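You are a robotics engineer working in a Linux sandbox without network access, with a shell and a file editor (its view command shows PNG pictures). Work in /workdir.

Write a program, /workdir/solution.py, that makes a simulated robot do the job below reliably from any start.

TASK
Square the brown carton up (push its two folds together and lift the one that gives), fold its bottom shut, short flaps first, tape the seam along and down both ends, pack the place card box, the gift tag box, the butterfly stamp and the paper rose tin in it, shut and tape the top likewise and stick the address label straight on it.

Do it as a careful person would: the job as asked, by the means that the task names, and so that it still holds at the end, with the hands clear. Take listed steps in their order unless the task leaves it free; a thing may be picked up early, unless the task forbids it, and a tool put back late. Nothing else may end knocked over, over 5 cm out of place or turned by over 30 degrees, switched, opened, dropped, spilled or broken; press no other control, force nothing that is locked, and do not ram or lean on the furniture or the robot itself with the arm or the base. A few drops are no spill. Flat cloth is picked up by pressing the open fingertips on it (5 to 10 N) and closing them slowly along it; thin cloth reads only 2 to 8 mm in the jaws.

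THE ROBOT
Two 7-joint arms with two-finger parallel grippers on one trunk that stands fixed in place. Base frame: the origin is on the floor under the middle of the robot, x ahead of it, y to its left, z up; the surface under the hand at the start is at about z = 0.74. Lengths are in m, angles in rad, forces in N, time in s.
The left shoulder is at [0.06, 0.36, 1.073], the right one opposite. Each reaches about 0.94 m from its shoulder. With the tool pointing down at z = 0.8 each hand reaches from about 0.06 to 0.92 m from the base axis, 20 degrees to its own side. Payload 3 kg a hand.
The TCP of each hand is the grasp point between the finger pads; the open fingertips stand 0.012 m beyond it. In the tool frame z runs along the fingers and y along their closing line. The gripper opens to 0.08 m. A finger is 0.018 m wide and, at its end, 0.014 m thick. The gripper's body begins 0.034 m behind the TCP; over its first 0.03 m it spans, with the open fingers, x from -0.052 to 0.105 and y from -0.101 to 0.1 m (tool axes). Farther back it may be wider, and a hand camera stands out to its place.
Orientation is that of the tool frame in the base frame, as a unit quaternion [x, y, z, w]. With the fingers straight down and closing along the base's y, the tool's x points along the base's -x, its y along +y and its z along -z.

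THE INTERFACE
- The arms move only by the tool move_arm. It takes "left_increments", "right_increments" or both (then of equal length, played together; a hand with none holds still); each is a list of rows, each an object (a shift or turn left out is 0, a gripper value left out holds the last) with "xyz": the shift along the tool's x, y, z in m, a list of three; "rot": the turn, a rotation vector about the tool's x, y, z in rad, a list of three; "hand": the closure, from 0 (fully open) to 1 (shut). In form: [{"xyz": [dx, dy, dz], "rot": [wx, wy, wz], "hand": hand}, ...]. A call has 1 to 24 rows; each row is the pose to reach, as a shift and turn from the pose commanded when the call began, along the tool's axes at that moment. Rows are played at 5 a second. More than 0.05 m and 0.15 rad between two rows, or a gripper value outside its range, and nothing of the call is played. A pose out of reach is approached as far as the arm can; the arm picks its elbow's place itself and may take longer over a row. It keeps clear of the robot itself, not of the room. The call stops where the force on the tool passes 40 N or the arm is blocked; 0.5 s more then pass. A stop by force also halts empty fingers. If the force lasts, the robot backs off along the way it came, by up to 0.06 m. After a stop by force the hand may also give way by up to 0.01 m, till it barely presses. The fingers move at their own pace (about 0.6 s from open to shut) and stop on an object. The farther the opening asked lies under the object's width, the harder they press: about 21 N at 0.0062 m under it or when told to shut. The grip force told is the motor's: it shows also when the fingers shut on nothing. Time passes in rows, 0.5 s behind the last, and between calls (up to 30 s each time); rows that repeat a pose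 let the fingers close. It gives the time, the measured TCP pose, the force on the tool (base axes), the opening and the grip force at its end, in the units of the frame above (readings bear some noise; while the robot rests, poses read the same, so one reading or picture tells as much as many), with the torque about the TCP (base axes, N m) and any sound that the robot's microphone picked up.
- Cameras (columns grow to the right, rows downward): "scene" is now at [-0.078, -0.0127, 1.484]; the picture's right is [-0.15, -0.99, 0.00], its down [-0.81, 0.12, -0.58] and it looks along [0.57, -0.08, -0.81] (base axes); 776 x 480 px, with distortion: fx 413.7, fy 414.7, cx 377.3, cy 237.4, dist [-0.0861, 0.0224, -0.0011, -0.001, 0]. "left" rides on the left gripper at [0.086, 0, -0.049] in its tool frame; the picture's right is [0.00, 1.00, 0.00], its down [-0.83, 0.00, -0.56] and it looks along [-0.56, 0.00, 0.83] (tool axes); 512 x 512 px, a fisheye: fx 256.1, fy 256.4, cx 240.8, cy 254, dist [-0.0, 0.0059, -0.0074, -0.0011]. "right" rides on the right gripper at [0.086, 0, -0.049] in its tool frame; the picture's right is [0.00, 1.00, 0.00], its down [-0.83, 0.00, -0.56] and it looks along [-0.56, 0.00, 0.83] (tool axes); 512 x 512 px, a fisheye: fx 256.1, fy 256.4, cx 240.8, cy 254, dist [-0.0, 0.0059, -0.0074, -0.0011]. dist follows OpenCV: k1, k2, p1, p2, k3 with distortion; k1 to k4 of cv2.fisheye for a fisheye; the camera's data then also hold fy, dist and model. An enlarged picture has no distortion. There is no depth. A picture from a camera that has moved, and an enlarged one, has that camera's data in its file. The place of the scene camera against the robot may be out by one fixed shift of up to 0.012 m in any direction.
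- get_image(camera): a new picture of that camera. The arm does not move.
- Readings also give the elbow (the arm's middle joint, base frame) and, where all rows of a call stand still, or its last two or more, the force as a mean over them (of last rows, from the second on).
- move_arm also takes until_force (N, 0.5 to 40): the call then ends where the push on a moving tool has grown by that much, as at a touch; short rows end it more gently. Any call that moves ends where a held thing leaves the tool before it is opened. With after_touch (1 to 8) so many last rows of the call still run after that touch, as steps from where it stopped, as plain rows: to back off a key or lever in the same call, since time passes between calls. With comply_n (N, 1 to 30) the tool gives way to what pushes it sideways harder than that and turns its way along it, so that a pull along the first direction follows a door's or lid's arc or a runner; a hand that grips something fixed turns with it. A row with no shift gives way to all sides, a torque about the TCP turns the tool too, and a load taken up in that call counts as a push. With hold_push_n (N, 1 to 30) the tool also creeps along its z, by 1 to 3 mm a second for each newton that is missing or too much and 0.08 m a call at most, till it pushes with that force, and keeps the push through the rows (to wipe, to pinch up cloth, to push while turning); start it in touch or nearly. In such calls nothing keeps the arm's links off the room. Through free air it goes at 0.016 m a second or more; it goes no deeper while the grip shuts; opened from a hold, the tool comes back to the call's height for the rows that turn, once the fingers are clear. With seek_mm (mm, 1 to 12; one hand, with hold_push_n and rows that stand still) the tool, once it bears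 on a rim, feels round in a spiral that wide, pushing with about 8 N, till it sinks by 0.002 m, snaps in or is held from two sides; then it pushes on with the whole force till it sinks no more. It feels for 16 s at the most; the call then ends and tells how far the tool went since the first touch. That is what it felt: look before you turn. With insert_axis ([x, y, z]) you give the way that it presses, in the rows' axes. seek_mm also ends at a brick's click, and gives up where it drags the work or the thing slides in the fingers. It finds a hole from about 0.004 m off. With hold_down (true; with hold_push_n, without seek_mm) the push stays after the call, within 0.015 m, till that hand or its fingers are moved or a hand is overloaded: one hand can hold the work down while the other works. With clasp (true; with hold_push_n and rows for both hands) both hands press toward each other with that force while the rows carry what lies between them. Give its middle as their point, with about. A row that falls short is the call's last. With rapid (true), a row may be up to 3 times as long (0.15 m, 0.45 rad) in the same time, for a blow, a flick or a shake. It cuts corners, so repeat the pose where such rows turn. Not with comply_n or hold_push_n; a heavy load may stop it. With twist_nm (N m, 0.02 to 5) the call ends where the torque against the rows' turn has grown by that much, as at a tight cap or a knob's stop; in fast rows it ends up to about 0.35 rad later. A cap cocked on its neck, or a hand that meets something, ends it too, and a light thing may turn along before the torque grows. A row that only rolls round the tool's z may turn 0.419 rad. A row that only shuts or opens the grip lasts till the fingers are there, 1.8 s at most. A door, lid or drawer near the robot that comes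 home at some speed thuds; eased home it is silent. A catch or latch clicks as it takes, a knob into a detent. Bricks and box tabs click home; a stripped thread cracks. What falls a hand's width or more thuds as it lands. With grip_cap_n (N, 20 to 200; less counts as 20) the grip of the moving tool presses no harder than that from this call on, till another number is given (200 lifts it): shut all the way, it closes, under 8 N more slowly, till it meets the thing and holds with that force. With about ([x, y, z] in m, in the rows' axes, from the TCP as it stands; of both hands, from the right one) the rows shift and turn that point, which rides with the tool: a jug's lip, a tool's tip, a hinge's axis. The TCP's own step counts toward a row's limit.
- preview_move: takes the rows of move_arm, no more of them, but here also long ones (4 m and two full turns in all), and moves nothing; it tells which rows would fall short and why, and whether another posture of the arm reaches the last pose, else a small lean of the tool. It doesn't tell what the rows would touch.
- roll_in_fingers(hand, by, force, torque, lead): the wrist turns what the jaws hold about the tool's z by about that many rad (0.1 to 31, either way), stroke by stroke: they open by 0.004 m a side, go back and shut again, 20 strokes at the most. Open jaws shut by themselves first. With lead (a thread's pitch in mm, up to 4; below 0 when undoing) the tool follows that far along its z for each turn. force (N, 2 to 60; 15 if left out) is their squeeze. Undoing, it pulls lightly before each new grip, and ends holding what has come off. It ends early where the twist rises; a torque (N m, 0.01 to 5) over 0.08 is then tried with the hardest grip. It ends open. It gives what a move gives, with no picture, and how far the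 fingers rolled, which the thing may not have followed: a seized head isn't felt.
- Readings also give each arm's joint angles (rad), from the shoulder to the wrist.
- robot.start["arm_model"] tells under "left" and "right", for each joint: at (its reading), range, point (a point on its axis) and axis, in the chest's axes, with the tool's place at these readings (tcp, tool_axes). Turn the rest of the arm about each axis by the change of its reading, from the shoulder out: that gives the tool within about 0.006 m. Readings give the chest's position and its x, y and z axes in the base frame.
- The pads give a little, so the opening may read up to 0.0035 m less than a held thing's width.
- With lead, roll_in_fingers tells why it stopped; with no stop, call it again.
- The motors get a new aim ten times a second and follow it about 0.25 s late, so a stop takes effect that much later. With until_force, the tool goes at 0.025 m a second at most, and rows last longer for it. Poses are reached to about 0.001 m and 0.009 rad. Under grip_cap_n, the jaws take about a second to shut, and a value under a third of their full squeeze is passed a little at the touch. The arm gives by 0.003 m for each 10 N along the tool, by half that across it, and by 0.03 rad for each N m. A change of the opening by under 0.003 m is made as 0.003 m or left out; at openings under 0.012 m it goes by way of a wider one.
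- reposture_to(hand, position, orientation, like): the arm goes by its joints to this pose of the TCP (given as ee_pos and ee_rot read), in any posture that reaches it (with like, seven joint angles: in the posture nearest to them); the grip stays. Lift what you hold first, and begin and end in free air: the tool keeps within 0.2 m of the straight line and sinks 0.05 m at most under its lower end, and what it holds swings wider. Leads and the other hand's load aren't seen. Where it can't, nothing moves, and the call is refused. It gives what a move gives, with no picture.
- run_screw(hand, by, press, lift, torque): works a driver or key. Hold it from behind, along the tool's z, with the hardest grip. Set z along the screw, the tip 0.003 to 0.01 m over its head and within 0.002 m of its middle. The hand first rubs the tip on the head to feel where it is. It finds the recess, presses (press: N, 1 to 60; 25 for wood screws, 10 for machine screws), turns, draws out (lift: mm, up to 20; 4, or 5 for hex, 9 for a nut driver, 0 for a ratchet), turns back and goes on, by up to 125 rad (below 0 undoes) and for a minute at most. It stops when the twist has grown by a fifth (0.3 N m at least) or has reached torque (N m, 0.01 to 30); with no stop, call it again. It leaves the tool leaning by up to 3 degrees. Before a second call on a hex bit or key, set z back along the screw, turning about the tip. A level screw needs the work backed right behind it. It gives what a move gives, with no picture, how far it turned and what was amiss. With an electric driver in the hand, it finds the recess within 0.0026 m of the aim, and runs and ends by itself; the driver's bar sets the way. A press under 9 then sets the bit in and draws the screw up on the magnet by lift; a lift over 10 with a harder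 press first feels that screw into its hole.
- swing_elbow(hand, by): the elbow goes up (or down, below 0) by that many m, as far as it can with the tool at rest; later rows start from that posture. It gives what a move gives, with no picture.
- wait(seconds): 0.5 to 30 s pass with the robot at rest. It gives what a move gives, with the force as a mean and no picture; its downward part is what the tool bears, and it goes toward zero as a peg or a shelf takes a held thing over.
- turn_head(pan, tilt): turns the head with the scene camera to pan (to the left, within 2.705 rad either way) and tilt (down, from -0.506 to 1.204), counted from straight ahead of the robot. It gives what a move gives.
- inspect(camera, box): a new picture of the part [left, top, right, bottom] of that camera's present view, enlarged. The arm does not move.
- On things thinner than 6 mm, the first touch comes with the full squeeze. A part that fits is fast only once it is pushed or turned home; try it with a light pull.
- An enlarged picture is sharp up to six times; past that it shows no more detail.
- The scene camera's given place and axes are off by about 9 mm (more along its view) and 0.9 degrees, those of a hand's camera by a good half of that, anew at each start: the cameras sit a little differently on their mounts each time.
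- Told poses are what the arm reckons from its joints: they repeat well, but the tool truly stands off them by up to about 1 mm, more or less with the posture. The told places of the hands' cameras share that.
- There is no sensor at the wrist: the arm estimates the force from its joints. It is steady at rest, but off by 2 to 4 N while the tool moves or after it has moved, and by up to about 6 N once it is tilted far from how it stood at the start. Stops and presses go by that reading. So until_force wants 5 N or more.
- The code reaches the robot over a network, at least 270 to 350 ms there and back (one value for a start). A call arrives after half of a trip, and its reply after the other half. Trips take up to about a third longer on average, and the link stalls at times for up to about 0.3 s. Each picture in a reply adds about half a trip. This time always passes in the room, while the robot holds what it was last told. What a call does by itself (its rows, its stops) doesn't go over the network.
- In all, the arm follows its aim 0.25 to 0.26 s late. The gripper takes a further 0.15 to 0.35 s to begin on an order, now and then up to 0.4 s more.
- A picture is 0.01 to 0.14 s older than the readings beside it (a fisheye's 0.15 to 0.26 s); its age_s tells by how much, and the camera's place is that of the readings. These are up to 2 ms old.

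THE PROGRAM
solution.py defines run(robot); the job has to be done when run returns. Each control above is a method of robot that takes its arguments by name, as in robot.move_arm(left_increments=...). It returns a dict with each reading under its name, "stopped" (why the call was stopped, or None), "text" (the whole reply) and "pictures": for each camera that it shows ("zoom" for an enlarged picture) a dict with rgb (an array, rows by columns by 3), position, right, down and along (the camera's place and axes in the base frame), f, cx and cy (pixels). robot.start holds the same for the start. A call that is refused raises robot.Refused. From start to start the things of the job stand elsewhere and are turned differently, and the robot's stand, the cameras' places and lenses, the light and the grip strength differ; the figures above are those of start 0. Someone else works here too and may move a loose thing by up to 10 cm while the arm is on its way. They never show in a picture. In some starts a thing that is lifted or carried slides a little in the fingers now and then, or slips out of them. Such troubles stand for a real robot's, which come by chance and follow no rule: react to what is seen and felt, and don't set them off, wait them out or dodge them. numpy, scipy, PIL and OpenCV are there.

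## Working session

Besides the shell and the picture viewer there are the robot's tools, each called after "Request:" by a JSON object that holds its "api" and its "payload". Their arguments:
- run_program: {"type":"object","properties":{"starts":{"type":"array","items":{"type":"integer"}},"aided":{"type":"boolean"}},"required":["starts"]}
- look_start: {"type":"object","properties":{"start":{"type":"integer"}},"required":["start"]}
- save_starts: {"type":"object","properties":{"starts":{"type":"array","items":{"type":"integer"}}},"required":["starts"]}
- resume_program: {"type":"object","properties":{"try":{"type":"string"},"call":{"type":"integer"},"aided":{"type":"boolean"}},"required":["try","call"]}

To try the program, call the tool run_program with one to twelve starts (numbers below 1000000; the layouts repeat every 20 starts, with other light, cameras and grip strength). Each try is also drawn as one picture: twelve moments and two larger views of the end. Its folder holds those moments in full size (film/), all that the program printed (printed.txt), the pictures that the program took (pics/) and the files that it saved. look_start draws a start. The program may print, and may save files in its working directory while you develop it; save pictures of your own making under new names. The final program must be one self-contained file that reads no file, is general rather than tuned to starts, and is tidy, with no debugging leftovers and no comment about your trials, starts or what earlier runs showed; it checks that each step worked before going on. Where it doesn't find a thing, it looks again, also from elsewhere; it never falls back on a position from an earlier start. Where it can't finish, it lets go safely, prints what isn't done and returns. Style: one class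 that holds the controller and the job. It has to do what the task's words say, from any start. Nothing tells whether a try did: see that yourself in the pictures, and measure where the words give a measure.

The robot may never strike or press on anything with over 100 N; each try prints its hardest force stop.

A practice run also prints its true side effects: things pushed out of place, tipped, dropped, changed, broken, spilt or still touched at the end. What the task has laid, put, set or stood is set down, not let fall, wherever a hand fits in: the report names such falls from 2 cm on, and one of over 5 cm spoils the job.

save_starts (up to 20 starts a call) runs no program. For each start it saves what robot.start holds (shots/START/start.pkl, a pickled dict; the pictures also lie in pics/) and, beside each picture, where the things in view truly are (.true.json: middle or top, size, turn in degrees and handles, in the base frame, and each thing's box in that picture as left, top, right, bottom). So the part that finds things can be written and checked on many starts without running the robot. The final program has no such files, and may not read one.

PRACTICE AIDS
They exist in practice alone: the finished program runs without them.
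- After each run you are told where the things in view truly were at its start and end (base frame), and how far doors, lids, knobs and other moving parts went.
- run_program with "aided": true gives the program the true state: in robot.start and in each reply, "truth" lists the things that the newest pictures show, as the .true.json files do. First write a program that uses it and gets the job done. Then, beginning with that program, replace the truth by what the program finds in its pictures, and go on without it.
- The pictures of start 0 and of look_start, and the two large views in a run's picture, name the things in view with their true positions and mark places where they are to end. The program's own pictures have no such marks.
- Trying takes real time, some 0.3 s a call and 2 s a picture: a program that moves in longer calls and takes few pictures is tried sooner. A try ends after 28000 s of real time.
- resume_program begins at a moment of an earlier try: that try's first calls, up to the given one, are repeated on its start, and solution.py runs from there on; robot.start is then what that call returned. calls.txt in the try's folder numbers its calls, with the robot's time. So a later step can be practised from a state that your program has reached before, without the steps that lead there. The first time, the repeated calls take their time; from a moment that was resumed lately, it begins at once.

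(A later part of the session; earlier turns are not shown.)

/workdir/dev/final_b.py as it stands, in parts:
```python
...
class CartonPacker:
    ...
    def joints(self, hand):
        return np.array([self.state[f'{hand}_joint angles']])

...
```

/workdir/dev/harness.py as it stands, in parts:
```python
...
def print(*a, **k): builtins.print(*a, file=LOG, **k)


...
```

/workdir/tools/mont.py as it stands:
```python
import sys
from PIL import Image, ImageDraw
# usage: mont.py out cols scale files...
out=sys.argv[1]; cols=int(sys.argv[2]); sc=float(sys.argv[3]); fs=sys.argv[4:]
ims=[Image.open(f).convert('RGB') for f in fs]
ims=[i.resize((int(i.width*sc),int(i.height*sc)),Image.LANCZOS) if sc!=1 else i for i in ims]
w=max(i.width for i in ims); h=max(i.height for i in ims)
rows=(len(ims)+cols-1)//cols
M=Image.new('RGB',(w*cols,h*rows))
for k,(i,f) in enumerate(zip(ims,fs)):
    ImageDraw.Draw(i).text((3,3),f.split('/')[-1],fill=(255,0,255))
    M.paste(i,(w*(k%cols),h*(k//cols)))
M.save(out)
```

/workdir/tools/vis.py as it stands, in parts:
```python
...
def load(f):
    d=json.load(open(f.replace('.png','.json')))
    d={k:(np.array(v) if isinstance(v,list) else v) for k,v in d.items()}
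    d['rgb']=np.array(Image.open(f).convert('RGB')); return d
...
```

```bash
cd /workdir; python3 tools/mont.py /tmp/m.png 2 1.0 runs/119_start247/film/07_96s.png runs/119_start247/film/08_111s.png runs/119_start247/film/09_125s.png runs/119_start247/film/05_59s.png; python3 - <<'E'
import pickle
j=pickle.load(open('/workdir/runs/119_start247/joints.pkl','rb'))
print(type(j), len(j)); print(j[0] if isinstance(j,list) else list(j)[:5])
E
sed -n 1,200p dev/harness.py 2>/dev/null | head -150; ls dev | head -80
```

```text
<class 'tuple'> 2
[[{'n': 2, 'control': 'move_arm', 'k': {'left_increments': [{'xyz': [5.999988000024007e-05, -5.999988000024007e-05, -0.029999880000240033], 'rot': [0.0, 0.0, 0.0]}, {'xyz': [5.999988000024007e-05, -5.999988000024007e-05, -0.029999880000240033], 'rot': [0.0, 0.0, 0.0]}, {'xyz': [5.999988000024007e-05, -5.999988000024007e-05, -0.029999880000240033], 'rot': [0.0, 0.0, 0.0]}, {'xyz': [5.999988000024007e-05, -5.999988000024007e-05, -0.029999880000240033], 'rot': [0.0, 0.0, 0.0]}, {'xyz': [5.999988000024007e-05, -5.999988000024007e-05, -0.029999880000240033], 'rot': [0.0, 0.0, 0.0]}], 'right_increments': [{'xyz': [0.0, 0.0, 0.0], 'rot': [0.0, 0.0, 0.0]}, {'xyz': [0.0, 0.0, 0.0], 'rot': [0.0, 0.0, 0.0]}, {'xyz': [6.659980020059942e-05, -0.033333200000400014, -6.673313313393396e-05], 'rot': [0.0, 0.0, 0.0]}, {'xyz': [0.00013319960040119886, -0.06666640000080004, -0.00013346626626786794], 'rot': [0.0, 0.0, 0.0]}, {'xyz': [0.00019979940060179825, -0.09999960000120003, -0.00020019939940180186], 'rot': [0.0, 0.0, 0.0]}]}, 'before': {'left': ([-0.218, -0.304, 0.037, 2.456, 0.014, 0.991, -0.19], array([0.4909, 0.4383, 1.05  ]), array([ 0.      ,  0.999999, -0.001   , -0.001   ])), 'right': ([0.323, 0.38, 0.075, 1.515, -0.028, 1.246, 0.398], array([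 0.6831, -0.1075,  1.0857]), array([-0.001    ,  0.9999985,  0.001    ,  0.001    ]))}, 'dt': 1.9000000000000001, 'stopped': None, 'text': '', 'after': {'left': ([-0.218, -0.337, 0.035, 2.407, 0.014, 1.073, -0.19], array([0.491 , 0.4384, 1.08  ]), array([ 0.   ,  1.   , -0.001, -0.001]), array([0.0349, 0.351 , 1.399 ]), array([-1. ,  1. ,  0.1])), 'right': ([0.213, 0.272, 0.028, 1.67, -0.003, 1.196, 0.239], array([ 0.6825, -0.2073,  1.0858]), array([-0.002,  1.   ,  0.003,  0.001]), array([ 0.2199, -0.3231,  1.3551]), array([ 1.7,  3.1, -1.7]))}, 'stack': ['_run_code', '<module>', 'run', '<genexpr>', 'attempt', 'survey', 'rest', 'move']}, {'n': 3, 'control': 'reposture_to', 'k': {'hand': 'left', 'like': [-1.58, 0.59, 1.7, 2.04, -0.62, 1.26, 0.37], 'ok': True}, 'before': {'left': ([-0.218, -0.337, 0.035, 2.407, 0.014, 1.073, -0.19], array([0.4909, 0.4383, 1.08  ]), array([ 0.      ,  0.999999, -0.001   , -0.001   ])), 'right': ([0.213, 0.272, 0.028, 1.67, -0.003, 1.196, 0.239], array([ 0.6831, -0.2075,  1.0857]), array([-0.001    ,  0.9999985,  0.001    ,  0.001    ]))}, 'dt': 4.1, 'stopped': None, 'text': '', 'after': {'left': ([-1.583, 0.578, 1.705, 2.042, -0.607, 1.248, 0.363], array([0.5996, 0.4   , 1.0802]), array([0.   , 1.   , 0.   , 0.001]), array([0.14  , 0.524 , 1.3441]), array([-0.2,  0.5,  0. ])), 'right': ([0.215, 0.274, 0.028, 1.669, -0.005, 1.197, 0.241], array([ 0.6826, -0.2077,  1.0856]), array([-0.001,  1.   ,  0.002,  0.001]), array([ 0.2211, -0.323 ,  1.355 ]), array([ 4. ,  1.4, -2.9]))}, 'stack': ['_run_module_as_main', '_run_code', '<module>', 'run', '<genexpr>', 'attempt', 'survey', 'rest']}, {'n': 4, 'control': 'reposture_to', 'k': {'hand': 'right', 'like': [-1.58, 0.59, 1.7, 2.04, -0.62, 1.26, 0.37], 'ok': True}, 'before': {'left': ([-1.583, 0.578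, 1.705, 2.042, -0.607, 1.248, 0.363], array([0.5996, 0.4   , 1.0802]), array([0.       , 0.9999995, 0.       , 0.001    ])), 'right': ([0.215, 0.274, 0.028, 1.669, -0.005, 1.197, 0.241], array([ 0.6831, -0.2075,  1.0857]), array([-0.001    ,  0.9999985,  0.001    ,  0.001    ]))}, 'dt': 4.3, 'stopped': None, 'text': '', 'after': {'left': ([-1.581, 0.576, 1.703, 2.042, -0.609, 1.248, 0.363], array([0.6001, 0.3999, 1.0799]), array([0.   , 1.   , 0.001, 0.001]), array([0.14  , 0.524 , 1.3441]), array([-0.1,  0.4, -0.8])), 'right': ([-1.585, 0.564, 1.702, 2.044, -0.595, 1.239, 0.358], array([ 0.6001, -0.4   ,  1.0798]), array([0.002, 1.   , 0.001, 0.002]), array([ 0.1391, -0.5209,  1.346 ]), array([0.4, 1.8, 0.1]))}, 'stack': ['_run_module_as_main', '_run_code', '<module>', 'run', '<genexpr>', 'attempt', 'survey', 'rest']}, {'n': 5, 'control': 'move_arm', 'k': {'left_increments': [{'xyz': [-0.00039959920040075555, 0.0, 0.00020079959920037867], 'rot': [0.0, 0.001999999333333733, 0.0]}], 'right_increments': [{'xyz': [9.919920720712422e-05, 1.9999820001617735e-09, -0.0002003983964144102], 'rot': [0.0019999940000324005, 0.003999988000064801, -0.003999988000064801]}]}, 'before': {'left': ([-1.581, 0.576, 1.703, 2.042, -0.609, 1.248, 0.363], array([0.5996, 0.4   , 1.0802]), array([0.       , 0.9999995, 0.       , 0.001    ])), 'right': ([-1.585, 0.564, 1.702, 2.044, -0.595, 1.239, 0.358], array([ 0.6001, -0.4   ,  1.0798]), array([0.00199999, 0.9999955 , 0.001     , 0.00199999]))}, 'dt': 1.0, 'stopped': None, 'text': '', 'after': {'left': ([-1.581, 0.576, 1.703, 2.042, -0.609, 1.248, 0.363], array([0.5999, 0.3999, 1.08  ]), array([0.   , 1.   , 0.001, 0.001]), array([0.14  , 0.524 , 1.3441]), array([0.3, 1. , 0. ])), 'right': ([-1.576, 0.564, 1.695, 2.037, -0.592, 1.25, 0.346], array([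 0.6001, -0.3998,  1.0799]), array([-0.004,  1.   ,  0.   , -0.002]), array([ 0.141 , -0.521 ,  1.3449]), array([-0.4,  2.3,  0.8]))}, 'stack': ['_run_code', '<module>', 'run', '<genexpr>', 'attempt', 'survey', 'rest', 'move']}, {'n': 9, 'control': 'move_arm', 'k': {'left_increments': [{'xyz': [0.0022772941650472944, 0.0011236813883491181, 0.0], 'rot': [0.0, 0.0, 0.0], 'hand': 0.0}, {'xyz': [0.0045545883300947, 0.0022473627766982363, 0.0], 'rot': [0.0, 0.0, 0.0], 'hand': 0.0}, {'xyz': [0.006831882495141994, 0.0033710441650473544, 0.0], 'rot': [0.0, 0.0, 0.0], 'hand': 0.0}, {'xyz': [0.009109176660189289, 0.0044947255533964725, 0.0], 'rot': [0.0, 0.0, 0.0], 'hand': 0.0}, {'xyz': [0.009109176660189289, 0.0044947255533964725, 0.03500000000000014], 'rot': [0.0, 0.0, 0.0], 'hand': 0.0}, {'xyz': [0.009109176660189289, 0.0044947255533964725, 0.07000000000000006], 'rot': [0.0, 0.0, 0.0], 'hand': 0.0}, {'xyz': [0.009109176660189289, 0.0044947255533964725, 0.1050000000000001], 'rot': [0.0, 0.0, 0.0], 'hand': 0.0}, {'xyz': [0.009109176660189289, 0.0044947255533964725, 0.14000000000000012], 'rot': [0.0, 0.0, 0.0], 'hand': 0.0}], 'right_increments': [{'xyz': [0.02196552097950455, 0.027781935103800448, 1.1468883488026125e-20], 'rot': [-1.0842021724855044e-19, -2.676624113323589e-19, 2.168404344971009e-19], 'hand': 0.0}, {'xyz': [0.04393104195900921, 0.05556387020760095, 2.2937766976052344e-20], 'rot': [-2.168404344971009e-19, -5.353248226647178e-19, 4.336808689942018e-19], 'hand': 0.0}, {'xyz': [0.06589656293851387, 0.08334580531140146, 3.4406650464078565e-20], 'rot': [-3.2526065174565133e-19, -8.029872339970767e-19, 6.505213034913027e-19], 'hand': 0.0}, {'xyz': [0.08786208391801842, 0.1111277404152019, 4.587553395210469e-20], 'rot': [-4.336808689942018e-19, -1.0706496453294356e-18, 8.673617379884035e-19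], 'hand': 0.0}, {'xyz': [0.08786208391801842, 0.1111277404152019, 0.03500000000000014], 'rot': [-4.336808689942018e-19, -1.0706496453294356e-18, 8.673617379884035e-19], 'hand': 0.0}, {'xyz': [0.08786208391801842, 0.1111277404152019, 0.07000000000000006], 'rot': [-4.336808689942018e-19, -1.0706496453294356e-18, 8.673617379884035e-19], 'hand': 0.0}, {'xyz': [0.08786208391801842, 0.1111277404152019, 0.1050000000000001], 'rot': [-4.336808689942018e-19, -1.0706496453294356e-18, 8.673617379884035e-19], 'hand': 0.0}, {'xyz': [0.08786208391801842, 0.1111277404152019, 0.14000000000000012], 'rot': [-4.336808689942018e-19, -1.0706496453294356e-18, 8.673617379884035e-19], 'hand': 0.0}]}, 'before': {'left': ([-1.581, 0.576, 1.703, 2.042, -0.609, 1.248, 0.363], array([0.6 , 0.4 , 1.08]), array([0., 1., 0., 0.])), 'right': ([-1.576, 0.564, 1.695, 2.037, -0.592, 1.25, 0.346], array([ 0.6 , -0.4 ,  1.08]), array([-4.33680869e-19,  1.00000000e+00, -2.16840434e-19, -5.35324823e-19]))}, 'dt': 6.799999999999999, 'stopped': None, 'text': '', 'after': {'left': ([-1.395, 0.606, 1.368, 2.215, -0.759, 0.946, 0.438], array([0.5911, 0.4041, 0.9403]), array([0.   , 1.   , 0.001, 0.   ]), array([0.1731, 0.5359, 1.323 ]), array([-1.1,  0.4,  0.7])), 'right': ([-1.546, 0.471, 1.684, 2.484, -0.656, 0.838, 0.627], array([ 0.5104, -0.2893,  0.9412]), array([-0.002,  1.   , -0.002, -0.002]), array([ 0.1451, -0.493 ,  1.3589]), array([ 0.8,  1. , -2.1]))}, 'stack': ['_run_module_as_main', '_run_code', '<module>', 'run', '<genexpr>', 'attempt', 'survey', 'move']}, {'n': 14, 'control': 'move_arm', 'k': {'left_increments': [{'xyz': [0.0, 0.0, -0.033333333333333326], 'rot': [0.0, 0.0, 0.0]}, {'xyz': [0.0, 0.0, -0.06666666666666665], 'rot': [0.0, 0.0, 0.0]}, {'xyz': [0.0, 0.0, -0.10000000000000009], 'rot': [0.0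, 0.0, 0.0]}, {'xyz': [0.0, 0.0, -0.10000000000000009], 'rot': [0.0, 0.0, 0.0]}, {'xyz': [0.0, 0.0, -0.10000000000000009], 'rot': [0.0, 0.0, 0.0]}, {'xyz': [0.0, 0.0, -0.10000000000000009], 'rot': [0.0, 0.0, 0.0]}, {'xyz': [0.0, 0.0, -0.10000000000000009], 'rot': [0.0, 0.0, 0.0]}, {'xyz': [0.0, 0.0, -0.10000000000000009], 'rot': [0.0, 0.0, 0.0]}, {'xyz': [0.0, 0.0, -0.10000000000000009], 'rot': [0.0, 0.0, 0.0]}, {'xyz': [0.0, 0.0, -0.10000000000000009], 'rot': [0.0, 0.0, 0.0]}], 'right_increments': [{'xyz': [0.0, 0.0, -0.033333333333333326], 'rot': [0.0, 0.0, 0.0]}, {'xyz': [0.0, 0.0, -0.06666666666666665], 'rot': [0.0, 0.0, 0.0]}, {'xyz': [0.0, 0.0, -0.10000000000000009], 'rot': [0.0, 0.0, 0.0]}, {'xyz': [-0.00250413417033446, 0.04077633977530448, -0.08571428571428585], 'rot': [0.0, 0.0, 0.0]}, {'xyz': [-0.00500826834066892, 0.08155267955060896, -0.0714285714285714], 'rot': [0.0, 0.0, 0.0]}, {'xyz': [-0.00751240251100338, 0.12232901932591342, -0.05714285714285716], 'rot': [0.0, 0.0, 0.0]}, {'xyz': [-0.010016536681337729, 0.1631053591012179, -0.04285714285714293], 'rot': [0.0, 0.0, 0.0]}, {'xyz': [-0.012520670851672189, 0.20388169887652238, -0.02857142857142858], 'rot': [0.0, 0.0, 0.0]}, {'xyz': [-0.015024805022006649, 0.24465803865182684, -0.014285714285714346], 'rot': [0.0, 0.0, 0.0]}, {'xyz': [-0.01752893919234111, 0.2854343784271313, 0.0], 'rot': [0.0, 0.0, 0.0]}]}, 'before': {'left': ([-1.395, 0.606, 1.368, 2.215, -0.759, 0.946, 0.438], array([0.59089082, 0.40449473, 0.94      ]), array([0., 1., 0., 0.])), 'right': ([-1.546, 0.471, 1.684, 2.484, -0.656, 0.838, 0.627], array([ 0.51213792, -0.28887226,  0.94      ]), array([0., 1., 0., 0.]))}, 'dt': 6.0, 'stopped': None, 'text': '', 'after': {'left': ([-1.59, 0.569, 1.653, 2.129, -0.63, 1.15, 0.368], array([0.591 , 0.4043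, 1.0395]), array([0.   , 1.   , 0.001, 0.   ]), array([0.139 , 0.5262, 1.3431]), array([-2. ,  0.9,  2.2])), 'right': ([-0.333, 0.534, 1.058, 2.028, -0.592, 0.93, 1.038], array([ 0.5271, -0.0038,  0.9395]), array([-0.002,  1.   , -0.003, -0.002]), array([ 0.2689, -0.3559,  1.3241]), array([ 3.1,  2.9, -0.8]))}, 'stack': ['_run_module_as_main', '_run_code', '<module>', 'run', '<genexpr>', 'attempt', 'survey', 'move']}, {'n': 16, 'control': 'move_arm', 'k': {'left_increments': [{'xyz': [0.0, 0.0, -0.010000000000000009], 'rot': [0.0, 0.0, 0.0]}, {'xyz': [0.0, 0.0, -0.020000000000000018], 'rot': [0.0, 0.0, 0.0]}, {'xyz': [0.0, 0.0, -0.030000000000000027], 'rot': [0.0, 0.0, 0.0]}, {'xyz': [0.0, 0.0, -0.040000000000000036], 'rot': [0.0, 0.0, 0.0]}, {'xyz': [0.0, 0.0, -0.040000000000000036], 'rot': [0.0, 0.0, 0.0]}, {'xyz': [0.0, 0.0, -0.040000000000000036], 'rot': [0.0, 0.0, 0.0]}, {'xyz': [0.0, 0.0, -0.040000000000000036], 'rot': [0.0, 0.0, 0.0]}, {'xyz': [0.0, 0.0, -0.040000000000000036], 'rot': [0.0, 0.0, 0.0]}], 'right_increments': [{'xyz': [0.0, 0.0, -0.03500000000000003], 'rot': [0.0, 0.0, 0.0]}, {'xyz': [0.0, 0.0, -0.07000000000000006], 'rot': [0.0, 0.0, 0.0]}, {'xyz': [0.0, 0.0, -0.10499999999999998], 'rot': [0.0, 0.0, 0.0]}, {'xyz': [0.0, 0.0, -0.14000000000000012], 'rot': [0.0, 0.0, 0.0]}, {'xyz': [0.0, 0.0, -0.14000000000000012], 'rot': [0.0, 0.0, 0.0]}, {'xyz': [0.0, -0.03333333333333333, -0.14000000000000012], 'rot': [0.0, 0.0, 0.0]}, {'xyz': [0.0, -0.06666666666666667, -0.14000000000000012], 'rot': [0.0, 0.0, 0.0]}, {'xyz': [0.0, -0.1, -0.14000000000000012], 'rot': [0.0, 0.0, 0.0]}]}, 'before': {'left': ([-1.59, 0.569, 1.653, 2.129, -0.63, 1.15, 0.368], array([0.59089082, 0.40449473, 1.04      ]), array([0., 1., 0., 0.])), 'right': ([-0.333, 0.534, 1.058, 2.028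, -0.592, 0.93, 1.038], array([ 0.52966686, -0.00343788,  0.94      ]), array([0., 1., 0., 0.]))}, 'dt': 3.200000000000003, 'stopped': None, 'text': '', 'after': {'left': ([-1.637, 0.564, 1.74, 2.072, -0.592, 1.239, 0.349], array([0.5912, 0.4039, 1.0798]), array([0.   , 1.   , 0.001, 0.   ]), array([0.1311, 0.5219, 1.3471]), array([-0.3,  0. , -0.6])), 'right': ([-1.216, 0.244, 1.789, 2.093, -0.262, 1.119, 0.691], array([ 0.5282, -0.104 ,  1.0797]), array([-0.002,  1.   ,  0.001, -0.002]), array([ 0.1559, -0.387 ,  1.3842]), array([ 1.1,  1.2, -1. ]))}, 'stack': ['_run_code', '<module>', 'run', '<genexpr>', 'attempt', 'survey', 'rest', 'move']}, {'n': 17, 'control': 'move_arm', 'k': {'left_increments': [{'xyz': [-0.001301310951455581, -0.0006421036504852262, 0.0], 'rot': [0.0, 0.0, 0.0]}, {'xyz': [-0.002602621902911273, -0.001284207300970397, 0.0], 'rot': [0.0, 0.0, 0.0]}, {'xyz': [-0.003903932854366854, -0.0019263109514556231, 0.0], 'rot': [0.0, 0.0, 0.0]}, {'xyz': [-0.005205243805822435, -0.0025684146019408494, 0.0], 'rot': [0.0, 0.0, 0.0]}, {'xyz': [-0.006506554757278016, -0.0032105182524260756, 0.0], 'rot': [0.0, 0.0, 0.0]}, {'xyz': [-0.007807865708733708, -0.0038526219029112463, 0.0], 'rot': [0.0, 0.0, 0.0]}, {'xyz': [-0.009109176660189289, -0.0044947255533964725, 0.0], 'rot': [0.0, 0.0, 0.0]}], 'right_increments': [{'xyz': [-0.010047592103668235, -0.04236601697747616, 0.0], 'rot': [0.0, 0.0, 0.0]}, {'xyz': [-0.02009518420733636, -0.08473203395495235, 0.0], 'rot': [0.0, 0.0, 0.0]}, {'xyz': [-0.030142776311004593, -0.1270980509324285, 0.0], 'rot': [0.0, 0.0, 0.0]}, {'xyz': [-0.04019036841467272, -0.16946406790990468, 0.0], 'rot': [0.0, 0.0, 0.0]}, {'xyz': [-0.05023796051834095, -0.2118300848873809, 0.0], 'rot': [0.0, 0.0, 0.0]}, {'xyz': [-0.060285552622009075, -0.25419610186485697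, 0.0], 'rot': [0.0, 0.0, 0.0]}, {'xyz': [-0.07033314472567731, -0.2965621188423332, 0.0], 'rot': [0.0, 0.0, 0.0]}]}, 'before': {'left': ([-1.637, 0.564, 1.74, 2.072, -0.592, 1.239, 0.349], array([0.59089082, 0.40449473, 1.08      ]), array([0., 1., 0., 0.])), 'right': ([-1.216, 0.244, 1.789, 2.093, -0.262, 1.119, 0.691], array([ 0.52966686, -0.10343788,  1.08      ]), array([0., 1., 0., 0.]))}, 'dt': 2.299999999999997, 'stopped': None, 'text': '', 'after': {'left': ([-1.583, 0.553, 1.696, 2.04, -0.585, 1.239, 0.347], array([0.6004, 0.4002, 1.0797]), array([0.   , 1.   , 0.001, 0.   ]), array([0.1398, 0.5178, 1.347 ]), array([-1.1,  0.7,  0.3])), 'right': ([-1.592, 0.517, 1.689, 2.04, -0.543, 1.227, 0.314], array([ 0.5995, -0.3997,  1.0804]), array([-0.003,  1.   ,  0.003, -0.003]), array([ 0.1391, -0.5091,  1.353 ]), array([ 1.4,  5.1, -0.9]))}, 'stack': ['_run_code', '<module>', 'run', '<genexpr>', 'attempt', 'survey', 'rest', 'move']}, {'n': 20, 'control': 'reposture_to', 'k': {'hand': 'left', 'like': [np.float64(0.45005829266798714), np.float64(-0.05251394664070491), np.float64(-0.07689453228592992), np.float64(2.1880713775810543), np.float64(-0.0049129581646595475), np.float64(1.0059738654612826), np.float64(1.9374824189791453)], 'ok': True}, 'before': {'left': ([-1.583, 0.553, 1.696, 2.04, -0.585, 1.239, 0.347], array([0.6 , 0.4 , 1.08]), array([0., 1., 0., 0.])), 'right': ([-1.592, 0.517, 1.689, 2.04, -0.543, 1.227, 0.314], array([ 0.6 , -0.4 ,  1.08]), array([0., 1., 0., 0.]))}, 'dt': 8.5, 'stopped': None, 'text': '', 'after': {'left': ([0.323, -0.051, 0.049, 2.185, 0.003, 1.012, 1.93], array([0.5462, 0.17  , 1.0506]), array([-0.703,  0.711,  0.002, -0.001]), array([0.1212, 0.335 , 1.3931]), array([-0.4,  0.6, -1.4])), 'right': ([-1.592, 0.515, 1.689, 2.04, -0.545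, 1.227, 0.316], array([ 0.5999, -0.4   ,  1.0802]), array([-0.002,  1.   ,  0.001, -0.003]), array([ 0.1391, -0.5091,  1.353 ]), array([ 1.2, -0.6, -3.6]))}, 'stack': ['square_up', 'open_folds', 'slide_flat', 'approach', 'hover', 'prepare', 'prepare', '<genexpr>']}, {'n': 21, 'control': 'reposture_to', 'k': {'hand': 'right', 'like': [np.float64(-1.00776524714144), np.float64(1.196877283427362), np.float64(1.83770406642246), np.float64(2.0914960087873404), np.float64(-1.1160267778765074), np.float64(1.6020553792934242), np.float64(-3.5613966570617315)], 'ok': True}, 'before': {'left': ([0.323, -0.051, 0.049, 2.185, 0.003, 1.012, 1.93], array([0.5462, 0.17  , 1.0506]), array([-0.70309317,  0.71109423,  0.00200027, -0.00100013])), 'right': ([-1.592, 0.515, 1.689, 2.04, -0.545, 1.227, 0.316], array([ 0.6 , -0.4 ,  1.08]), array([0., 1., 0., 0.]))}, 'dt': 6.5, 'stopped': None, 'text': '', 'after': {'left': ([0.323, -0.051, 0.049, 2.185, 0.003, 1.012, 1.929], array([0.5462, 0.1701, 1.0504]), array([-0.703,  0.711,  0.002, -0.001]), array([0.122 , 0.3351, 1.3929]), array([0.9, 0.4, 2.3])), 'right': ([-1.019, 1.171, 1.831, 2.098, -1.098, 1.576, -3.573], array([ 0.543 , -0.1624,  1.0498]), array([ 0.71 ,  0.705,  0.002, -0.001]), array([ 0.276 , -0.559 ,  1.2159]), array([ 3.2,  1.1, -2.3]))}, 'stack': ['square_up', 'open_folds', 'slide_flat', 'approach', 'hover', 'prepare', 'prepare', '<genexpr>']}, {'n': 22, 'control': 'move_arm', 'k': {'left_increments': [{'xyz': [-3.3369893474131085e-05, -2.8761853392741437e-05, 0.0005999301270598852], 'rot': [0.004249715521757143, 0.0013947256834963631, -0.0020479579617117437], 'hand': 1.0}, {'xyz': [-3.3369893474131085e-05, -2.8761853392741437e-05, 0.0005999301270598852], 'rot': [0.004249715521757143, 0.0013947256834963631, -0.002047957961711521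], 'hand': 1.0}, {'xyz': [2.772289611511017e-05, -0.0002155563539353856, 0.0445394906105881], 'rot': [0.004249715521757143, 0.0013947256834963631, -0.002047957961711521], 'hand': 1.0}, {'xyz': [8.881568570435111e-05, -0.0004023508544780288, 0.08847905109411609], 'rot': [0.004249715521757143, 0.0013947256834963631, -0.002047957961711521], 'hand': 1.0}, {'xyz': [0.00014990847529359235, -0.0005891453550206729, 0.1324186115776443], 'rot': [0.004249715521757143, 0.0013947256834963631, -0.002047957961711521], 'hand': 1.0}, {'xyz': [0.00021100126488283346, -0.0007759398555633166, 0.1763581720611724], 'rot': [0.004249715521757143, 0.0013947256834963642, -0.0020479579617119653], 'hand': 1.0}, {'xyz': [0.00027209405447207454, -0.0009627343561059603, 0.22029773254470053], 'rot': [0.004249715521757143, 0.0013947256834963642, -0.0020479579617119653], 'hand': 1.0}], 'right_increments': [{'xyz': [-0.00014993866653345697, 0.0001456743566242032, -0.00020043480824823325], 'rot': [0.0013937536575830624, -0.004246753768302545, 0.002200223089555036], 'hand': 1.0}, {'xyz': [-0.00014993866653345697, 0.0001456743566242032, -0.00020043480824823325], 'rot': [0.0013937536575830615, -0.0042467537683025455, 0.00220022308955548], 'hand': 1.0}, {'xyz': [-0.0003326522002403681, 8.548636905016189e-05, 0.04283913527755478], 'rot': [0.0013937536575830615, -0.0042467537683025455, 0.00220022308955548], 'hand': 1.0}, {'xyz': [-0.0005153657339472796, 2.5298381476120428e-05, 0.08587870536335791], 'rot': [0.0013937536575830615, -0.0042467537683025455, 0.00220022308955548], 'hand': 1.0}, {'xyz': [-0.0006980792676541907, -3.488960609792088e-05, 0.12891827544916093], 'rot': [0.0013937536575830615, -0.0042467537683025455, 0.00220022308955548], 'hand': 1.0}, {'xyz': [-0.0008807928013611023, -9.507759367196235e-05, 0.17195784553496404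], 'rot': [0.0013937536575830622, -0.0042467537683025455, 0.002200223089555036], 'hand': 1.0}, {'xyz': [-0.0010635063350680134, -0.00015526558124600366, 0.21499741562076705], 'rot': [0.0013937536575830622, -0.0042467537683025455, 0.002200223089555036], 'hand': 1.0}]}, 'before': {'left': ([0.323, -0.051, 0.049, 2.185, 0.003, 1.012, 1.929], array([0.5462, 0.17  , 1.0506]), array([-0.70309317,  0.71109423,  0.00200027, -0.00100013])), 'right': ([-1.019, 1.171, 1.831, 2.098, -1.098, 1.576, -3.573], array([ 0.543 , -0.1624,  1.0498]), array([ 0.70959919,  0.70460201,  0.00199887, -0.00099944]))}, 'dt': 2.3000000000000043, 'stopped': None, 'text': '', 'after': {'left': ([0.326, 0.354, 0.042, 2.318, -0.04, 0.468, 1.969], array([0.5473, 0.1696, 0.8297]), array([-0.705,  0.709, -0.001,  0.002]), array([0.236 , 0.2969, 1.3411]), array([0.6, 0.1, 0.2])), 'right': ([-0.951, 1.307, 1.403, 2.204, -1.456, 1.288, -3.489], array([ 0.5427, -0.1637,  0.8351]), array([ 0.71 ,  0.704, -0.001,  0.003]), array([ 0.3049, -0.564 ,  1.1421]), array([ 2.6, -0.5, -1.1]))}, 'stack': ['<genexpr>', 'attempt', 'square_up', 'open_folds', 'slide_flat', 'approach', 'hover', 'move']}, {'n': 24, 'control': 'move_arm', 'k': {'left_increments': [{'xyz': [4.869120773135533e-55, 7.230860644734856e-55, 0.016375000000000032], 'rot': [-1.1039481900358534e-53, 7.433772172725989e-54, 2.4203699467808234e-122]}, {'xyz': [9.738241546271066e-55, 1.446172128946971e-54, 0.032750000000000064], 'rot': [-2.2078963800717073e-53, 1.4867544345451982e-53, 0.0]}, {'xyz': [1.4607362319406565e-54, 2.169258193420452e-54, 0.04912499999999999], 'rot': [-3.3118445701075626e-53, 2.230131651817798e-53, 3.3306690738754696e-16]}, {'xyz': [1.94764830925421e-54, 2.892344257893937e-54, 0.06550000000000002], 'rot': [-4.4157927601434155e-53, 2.973508869090398e-53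, 3.3306690738754696e-16]}], 'right_increments': [{'xyz': [-1.7206850347796312e-53, 1.7367055480726888e-53, 0.016375000000000032], 'rot': [-2.651458852019368e-52, -2.6270000530986677e-52, 3.2448084599030414e-120]}, {'xyz': [-3.4413700695592623e-53, 3.4734110961453777e-53, 0.032750000000000064], 'rot': [-5.302917704038734e-52, -5.254000106197336e-52, 6.489616919806083e-120]}, {'xyz': [-5.162055104338881e-53, 5.210116644218055e-53, 0.04912499999999999], 'rot': [-7.954376556058106e-52, -7.881000159296007e-52, 3.3306690738754696e-16]}, {'xyz': [-6.882740139118513e-53, 6.946822192290743e-53, 0.06550000000000002], 'rot': [-1.0605835408077473e-51, -1.0508000212394675e-51, 3.3306690738754696e-16]}]}, 'before': {'left': ([0.326, 0.354, 0.042, 2.318, -0.04, 0.468, 1.969], array([0.5462266 , 0.17003391, 0.8303    ]), array([-7.03822704e-01,  7.10375676e-01, -5.22024357e-54,  2.61012179e-53])), 'right': ([-0.951, 1.307, 1.403, 2.204, -1.456, 1.288, -3.489], array([ 0.54314433, -0.16255181,  0.8348    ]), array([ 7.10375676e-01,  7.03822704e-01,  0.00000000e+00, -7.46494831e-52]))}, 'dt': 2.299999999999997, 'stopped': None, 'text': '', 'after': {'left': ([0.487, 0.525, -0.094, 2.278, 0.133, 0.339, 1.845], array([0.5472, 0.1691, 0.7641]), array([-0.705,  0.71 , -0.001,  0.002]), array([0.2671, 0.259 , 1.3049]), array([-2.2, -0.5,  0.2])), 'right': ([-0.901, 1.363, 1.267, 2.169, -1.569, 1.21, -3.468], array([ 0.5424, -0.1639,  0.7698]), array([ 0.71 ,  0.704, -0.001,  0.003]), array([ 0.317 , -0.5579,  1.1142]), array([ 1.2,  1.5, -2.4]))}, 'stack': ['run', '<genexpr>', 'attempt', 'square_up', 'open_folds', 'slide_flat', 'play', 'move']}, {'n': 25, 'control': 'move_arm', 'k': {'left_increments': [{'xyz': [-4.687542793722853e-72, -9.267479464093853e-72, 0.0028333333333333544], 'rot': [1.0902917016580924e-69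, -5.5147562279091964e-70, 2.983336292480083e-154]}, {'xyz': [-9.375085587445705e-72, -1.8534958928187706e-71, 0.005666666666666709], 'rot': [2.1805834033161843e-69, -1.1029512455818395e-69, 7.458340731200207e-155]}, {'xyz': [-1.4062628381168556e-71, -2.7802438392281555e-71, 0.008500000000000063], 'rot': [3.2708751049742775e-69, -1.654426868372759e-69, -3.3306690738754696e-16]}], 'right_increments': [{'xyz': [6.267364890909964e-70, -5.6257841744087955e-70, 0.0028333333333333544], 'rot': [6.6185696169514744e-68, 7.37337045989402e-68, 0.0]}, {'xyz': [1.2534729781819684e-69, -1.1251568348817371e-69, 0.005666666666666598], 'rot': [1.3237139233902952e-67, 1.4746740919788043e-67, -9.164809090498814e-151]}, {'xyz': [1.8802094672729647e-69, -1.6877352523226166e-69, 0.008499999999999952], 'rot': [1.9855708850854426e-67, 2.212011137968207e-67, -3.3306690738754696e-16]}]}, 'before': {'left': ([0.487, 0.525, -0.094, 2.278, 0.133, 0.339, 1.845], array([0.5462266 , 0.17003391, 0.7648    ]), array([-7.03822704e-01,  7.10375676e-01,  5.79563461e-70, -1.73869038e-69])), 'right': ([-0.901, 1.363, 1.267, 2.169, -1.569, 1.21, -3.468], array([ 0.54314433, -0.16255181,  0.7693    ]), array([ 7.10375676e-01,  7.03822704e-01, -8.69345192e-69,  1.48368246e-67]))}, 'dt': 1.3999999999999986, 'stopped': None, 'text': '', 'after': {'left': ([0.525, 0.543, -0.126, 2.271, 0.195, 0.332, 1.798], array([0.548 , 0.1695, 0.7595]), array([-0.705,  0.709, -0.002,  0.002]), array([0.2671, 0.2521, 1.3009]), array([-2.1,  1.9,  7.4])), 'right': ([-0.895, 1.368, 1.253, 2.162, -1.58, 1.199, -3.466], array([ 0.5426, -0.1641,  0.7634]), array([0.71 , 0.704, 0.   , 0.003]), array([ 0.3181, -0.5569,  1.1109]), array([1.5, 1.6, 3.6]))}, 'stack': ['run', '<genexpr>', 'attempt', 'square_up', 'open_folds', 'slide_flat',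 'play', 'move']}, {'n': 26, 'control': 'move_arm', 'k': {'left_increments': [{'xyz': [-0.004151042406492506, 0.001705208441332037, 1.7388164364364545e-87], 'rot': [-1.4814601248460534e-86, 7.590014547120419e-86, 0.0]}, {'xyz': [-0.008302084812984986, 0.003410416882663963, 3.4776328728729067e-87], 'rot': [-2.962920249692104e-86, 1.5180029094240838e-85, 0.0]}, {'xyz': [-0.012453127219477493, 0.005115625323996, 5.216449309309361e-87], 'rot': [-4.444380374538155e-86, 2.2770043641361253e-85, 0.0]}, {'xyz': [-0.016604169625969997, 0.006820833765328037, 6.955265745745815e-87], 'rot': [-5.9258404993842066e-86, 3.0360058188481676e-85, -3.6772458879133355e-186]}, {'xyz': [-0.020755212032462476, 0.008526042206659963, 8.694082182182267e-87], 'rot': [-7.40730062423026e-86, 3.7950072735602105e-85, 3.3306690738754696e-16]}, {'xyz': [-0.024906254438954986, 0.010231250647992, 1.0432898618618722e-86], 'rot': [-8.888760749076306e-86, 4.554008728272252e-85, 3.3306690738754696e-16]}], 'right_increments': [{'xyz': [0.004151042406492506, -0.001705208441332037, 1.4413493126073172e-85], 'rot': [-4.129023414724877e-84, -4.0909345892608494e-84, 3.2802565505973577e-183]}, {'xyz': [0.008302084812984986, -0.003410416882663963, 2.882698625214601e-85], 'rot': [-8.25804682944975e-84, -8.181869178521701e-84, 6.560513101194715e-183]}, {'xyz': [0.012453127219477493, -0.005115625323996, 4.3240479378219177e-85], 'rot': [-1.238707024417463e-83, -1.2272803767782555e-83, 1.8685005667959636e-183]}, {'xyz': [0.016604169625969997, -0.006820833765328037, 5.765397250429235e-85], 'rot': [-1.6516093658899508e-83, -1.6363738357043405e-83, 1.312102620238943e-182]}, {'xyz': [0.020755212032462476, -0.008526042206659963, 7.206746563036518e-85], 'rot': [-2.0645117073624397e-83, -2.045467294630426e-83, 3.3306690738754696e-16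]}, {'xyz': [0.024906254438954986, -0.010231250647992, 8.648095875643835e-85], 'rot': [-2.4774140488349275e-83, -2.4545607535565113e-83, 3.3306690738754696e-16]}]}, 'before': {'left': ([0.525, 0.543, -0.126, 2.271, 0.195, 0.332, 1.798], array([0.5462266 , 0.17003391, 0.7563    ]), array([-7.03822704e-01,  7.10375676e-01,  1.28688940e-85,  1.93033410e-85])), 'right': ([-0.895, 1.368, 1.253, 2.162, -1.58, 1.199, -3.466], array([ 0.54314433, -0.16255181,  0.7608    ]), array([ 7.10375676e-01,  7.03822704e-01,  0.00000000e+00, -1.74373513e-83]))}, 'dt': 2.1000000000000014, 'stopped': None, 'text': '', 'after': {'left': ([0.487, 0.515, -0.122, 2.332, 0.204, 0.293, 1.752], array([0.5391, 0.1935, 0.7594]), array([-0.705,  0.709, -0.005,  0.002]), array([0.2651, 0.263 , 1.308 ]), array([ 1.7, -1.4,  9. ])), 'right': ([-0.845, 1.381, 1.26, 2.155, -1.58, 1.215, -3.417], array([ 0.5336, -0.1397,  0.7635]), array([ 0.711,  0.703, -0.002,  0.001]), array([ 0.3281, -0.5431,  1.1081]), array([ 2.2, -3.6,  8.3]))}, 'stack': ['run', '<genexpr>', 'attempt', 'square_up', 'open_folds', 'slide_flat', 'play', 'move']}, {'n': 27, 'control': 'move_arm', 'k': {'left_increments': [{'xyz': [-1.3282841866337391e-103, 4.0472689303972957e-103, -0.00666666666666671], 'rot': [0.0, 0.0, 0.0]}, {'xyz': [-2.6565683732674565e-103, 8.094537860794524e-103, -0.013333333333333308], 'rot': [0.0, 0.0, 0.0]}, {'xyz': [-3.9848525599011956e-103, 1.2141806791191819e-102, -0.020000000000000018], 'rot': [0.0, 0.0, 0.0]}], 'right_increments': [{'xyz': [-1.8176761548505947e-101, 1.631603381030206e-101, -0.00666666666666671], 'rot': [0.0, 0.0, 0.0]}, {'xyz': [-3.635352309701159e-101, 3.263206762060385e-101, -0.013333333333333308], 'rot': [0.0, 0.0, 0.0]}, {'xyz': [-5.453028464551754e-101, 4.894810143090591e-101, -0.020000000000000018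], 'rot': [0.0, 0.0, 0.0]}]}, 'before': {'left': ([0.487, 0.515, -0.122, 2.332, 0.204, 0.293, 1.752], array([0.5362266 , 0.19503391, 0.7563    ]), array([-7.03822704e-001,  7.10375676e-001,  2.85746848e-101,
< truncated lines 3-152 >
...nt8(0), s.scene['rgb'].shape)}
            s.dump(k + 1); Dev.elbow = 0
            print('== %d %s: call %d t %.0f' % (k + 1, what, Dev.calls, s.state['time_s']), s.places.get('carton', ''), s.folds() if 'carton' in s.places else '', s.err('carton') if 'carton' in s.places else 'wall %.2f' % s.wall)
            if 'pack' in what: print('   ', *['%s %s' % (n[:5], np.round(np.r_[turn(Z, -s.places['carton'][3]).apply(s.truth[n]['centre'] - s.places['carton'][:3]) * 1e3, s.truth[n]['yaw'] or 0, s.truth[n].get('tilt', 0)])) for n in GOODS if n not in s.places])
        if LAST > 13:
            s.look('scene', s.places['carton']); t = s.truth['address label']; f = s.truth['brown carton front top flap']; w = s.truth['brown carton']['yaw']
            print('LABEL off', np.round(turn(Z, -w).apply(np.array(t['centre']) - f['centre']) * 1e3), 'yaw', wrap(t['yaw'] - w - 90, 180), t['foot_top_z'])
        EXTRA(s)
base.py
e1.py
e10.py
e11.py
e12.py
e13.py
e14.py
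e15.py
e16.py
e17.py
e18.py
e19.py
e2.py
e20.py
e21.py
e22.py
e23.py
e24.py
e25.py
e26.py
e27.py
e28.py
e3.py
e30.py
e31.py
e32.py
e4.py
e5.py
e6.py
e7.py
e8.py
e9.py
final_a.py
final_b.py
gun.py
harness.py
src_ctx11
src_ctx12
src_ctx13
src_ctx14
src_ctx15
src_ctx16
src_ctx17
src_ctx18
src_ctx9
via.py
x1.py
x2.py
x3.py
x30.py
x31.py
x32.py
x33.py
x34.py
x35.py
x36.py
x37.py
x38.py
x39.py
x4.py
x40.py
x41.py
x5.py
```

View /tmp/m.png

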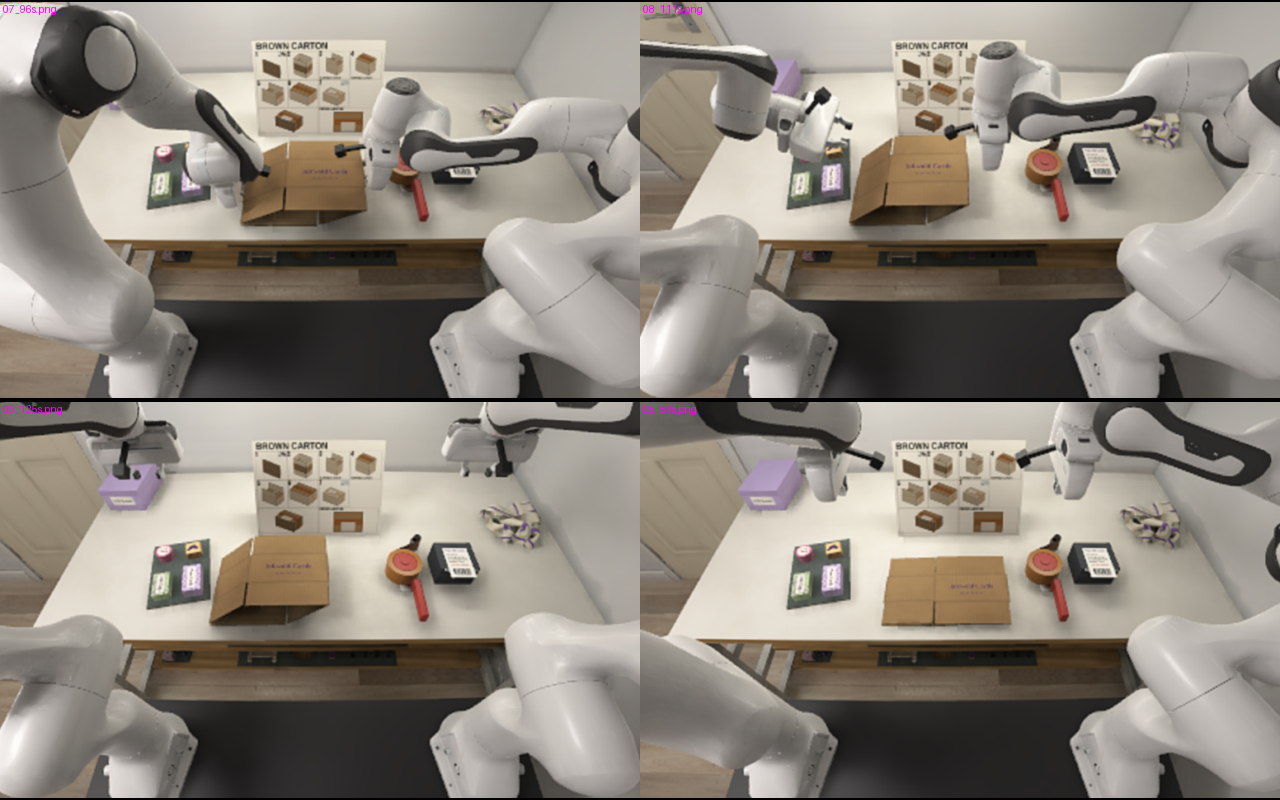

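```bash
cd /workdir; cat > tools/calls.py <<'E'
import pickle, sys, numpy as np
np.set_printoptions(precision=3, suppress=True, linewidth=200)
def show(run, fn):
    j = pickle.load(open(f'/workdir/runs/{run}/joints.pkl', 'rb'))[0]
    for c in j:
        if c['control'] == 'move_arm' and len(c['stack']) > 2 and fn in c['stack'][-3:] and 'leave' not in c['stack']:
            a = c['after']
            print(c['n'], c['stack'][-3][:8], 'dt %.1f' % c['dt'], 'L', a['left'][1], a['left'][4], 'R', a['right'][1], a['right'][4], (c['stopped'] or '')[:30])
for run in sys.argv[2:]:
    print(run); show(run, sys.argv[1])
E
python3 tools/calls.py square_up 119_start247 119_start258 119_start240 119_start242 119_start251; ls -d runs/*_start247 runs/*_start258
```

```text
119_start247
41 square_u dt 4.1 L [0.497 0.167 0.774] [1.  1.4 0. ] R [ 0.499 -0.067  0.904] [2.9 0.4 1.7] 
42 square_u dt 2.1 L [0.498 0.186 0.776] [ 0.  -0.2 -0.6] R [ 0.499 -0.067  0.903] [2.5 1.1 2.6] 
43 square_u dt 1.8 L [0.499 0.266 0.975] [ 0.9 -0.7  1.4] R [ 0.499 -0.067  0.902] [ 0.3  1.  -1.8] 
44 square_u dt 3.3 L [0.499 0.265 0.975] [ 0.7 -0.9  0.3] R [0.499 0.029 0.865] [2.8 2.7 0.2] 
45 square_u dt 3.9 L [0.499 0.265 0.975] [ 0.6 -0.3 -0.8] R [ 0.498 -0.088  0.906] [ 1.   1.  -1.2] 
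46 square_u dt 1.6 L [0.499 0.265 0.975] [ 0.5 -0.3 -0.9] R [ 0.499 -0.088  0.926] [ 3.1  0.8 -0.9] 
47 square_u dt 1.5 L [0.499 0.265 0.974] [ 2.6 -0.7 -0.6] R [ 0.498 -0.138  1.026] [ 3.2  0.7 -1.6] 
119_start258
52 square_u dt 1.3 L [0.438 0.098 0.754] [-3.4  3.3  6.4] R [ 0.446 -0.274  0.833] [-1.6 -3.1 -0.3] stopped in row 3 (left hand): 
95 square_u dt 4.0 L [0.452 0.05  0.774] [ 2.2  5.9 -2.2] R [ 0.443 -0.183  0.902] [-0.5 -2.2  1.1] 
96 square_u dt 2.1 L [0.452 0.07  0.776] [ 2.4  3.3 -2.3] R [ 0.443 -0.183  0.902] [-0.6 -1.1  0.8] 
97 square_u dt 1.8 L [0.453 0.149 0.975] [ 3.   2.4 -2.3] R [ 0.443 -0.182  0.902] [-0.5  0.4 -0.4] 
98 square_u dt 6.1 L [0.454 0.15  0.974] [ 2.2  3.6 -0.8] R [ 0.446 -0.086  0.864] [0.  0.2 1.2] 
99 square_u dt 3.8 L [0.454 0.149 0.974] [ 2.3  3.5 -0.6] R [ 0.442 -0.203  0.905] [-1.5  1.2  0.7] 
100 square_u dt 1.6 L [0.454 0.149 0.974] [2.7 3.2 0. ] R [ 0.443 -0.203  0.926] [-0.6  0.1 -1.1] 
101 square_u dt 1.5 L [0.454 0.149 0.974] [ 1.2  3.  -1.6] R [ 0.442 -0.253  1.026] [ 0.4  1.6 -0.5] 
119_start240
52 square_u dt 4.1 L [0.422 0.084 0.774] [2.  4.1 0.5] R [ 0.43  -0.149  0.905] [-0.3  0.6  8.4] 
53 square_u dt 2.0 L [0.42  0.102 0.777] [ 1.3 -0.3  0.2] R [ 0.43  -0.148  0.905] [-1.2  0.7  9. ] 
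54 square_u dt 1.8 L [0.418 0.183 0.974] [ 2.2 -0.6 -1.3] R [ 0.43  -0.148  0.905] [-1.1  0.9  8.4] 
55 square_u dt 3.2 L [0.417 0.183 0.974] [ 1.5 -0.9 -0.3] R [ 0.425 -0.052  0.865] [0.1 2.4 2.5] 
56 square_u dt 3.9 L [0.418 0.183 0.974] [ 1.2 -0.2  0. ] R [ 0.429 -0.17   0.906] [ 0.6  2.  -0.8] 
57 square_u dt 1.6 L [0.418 0.183 0.974] [ 1.1 -0.2  0.1] R [ 0.429 -0.17   0.926] [ 0.1  1.1 -1. ] 
58 square_u dt 1.4 L [0.418 0.183 0.974] [ 1.2 -0.6 -0.3] R [ 0.428 -0.22   1.026] [ 0.9  1.1 -1.5] 
119_start242
41 square_u dt 4.0 L [0.537 0.164 0.776] [-0.6  3.3 -1.8] R [ 0.539 -0.069  0.905] [ 0.8 -1.5  7.9] 
42 square_u dt 1.9 L [0.535 0.183 0.776] [-0.8 -1.9 -0.7] R [ 0.539 -0.068  0.905] [ 0.1 -1.   7.2] 
43 square_u dt 1.8 L [0.535 0.264 0.974] [ 0.6 -0.5 -2.5] R [ 0.539 -0.068  0.905] [ 0.4 -0.3  6.7] 
44 square_u dt 3.2 L [0.535 0.263 0.974] [-0.1 -0.8 -1.7] R [0.538 0.028 0.865] [0.3 0.4 2.9] 
45 square_u dt 3.8 L [0.535 0.264 0.974] [-0.4 -0.8 -0.9] R [ 0.54  -0.09   0.906] [-1.2  1.8  1.2] 
46 square_u dt 1.6 L [0.534 0.263 0.974] [-0.4 -0.6 -0.5] R [ 0.539 -0.09   0.925] [-0.5 -0.4 -1.2] 
47 square_u dt 1.3 L [0.535 0.263 0.974] [-0.3 -0.3 -1.8] R [ 0.54  -0.139  1.026] [ 0.   1.5 -0.3] 
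119_start251
42 square_u dt 4.0 L [0.565 0.117 0.776] [-0.1 -0.2 -0.1] R [ 0.537 -0.115  0.905] [-0.1 -1.8  4.5] 
43 square_u dt 2.0 L [0.566 0.135 0.777] [ 0.4 -3.7  1.9] R [ 0.537 -0.115  0.905] [-0.3 -1.   3.8] 
44 square_u dt 1.9 L [0.577 0.216 0.975] [-0.4 -2.6  2. ] R [ 0.537 -0.114  0.905] [0.2 0.  3. ] 
45 square_u dt 3.2 L [0.576 0.215 0.974] [-0.8 -2.9  0.4] R [ 0.548 -0.019  0.866] [2.3 1.6 1.3] 
46 square_u dt 3.8 L [0.576 0.215 0.974] [-0.3 -3.1  1.8] R [ 0.535 -0.136  0.906] [ 1.3 -0.6  1.2] 
47 square_u dt 1.6 L [0.577 0.215 0.975] [-0.4 -3.2  1.9] R [ 0.535 -0.136  0.926] [ 0.5  1.2 -0.5] 
48 square_u dt 1.4 L [0.577 0.215 0.975] [-0.1 -2.6  1.6] R [ 0.535 -0.187  1.026] [ 1.1  1.1 -0.2] 
runs/110_start247
runs/111_start258
runs/119_start247
runs/119_start258
```

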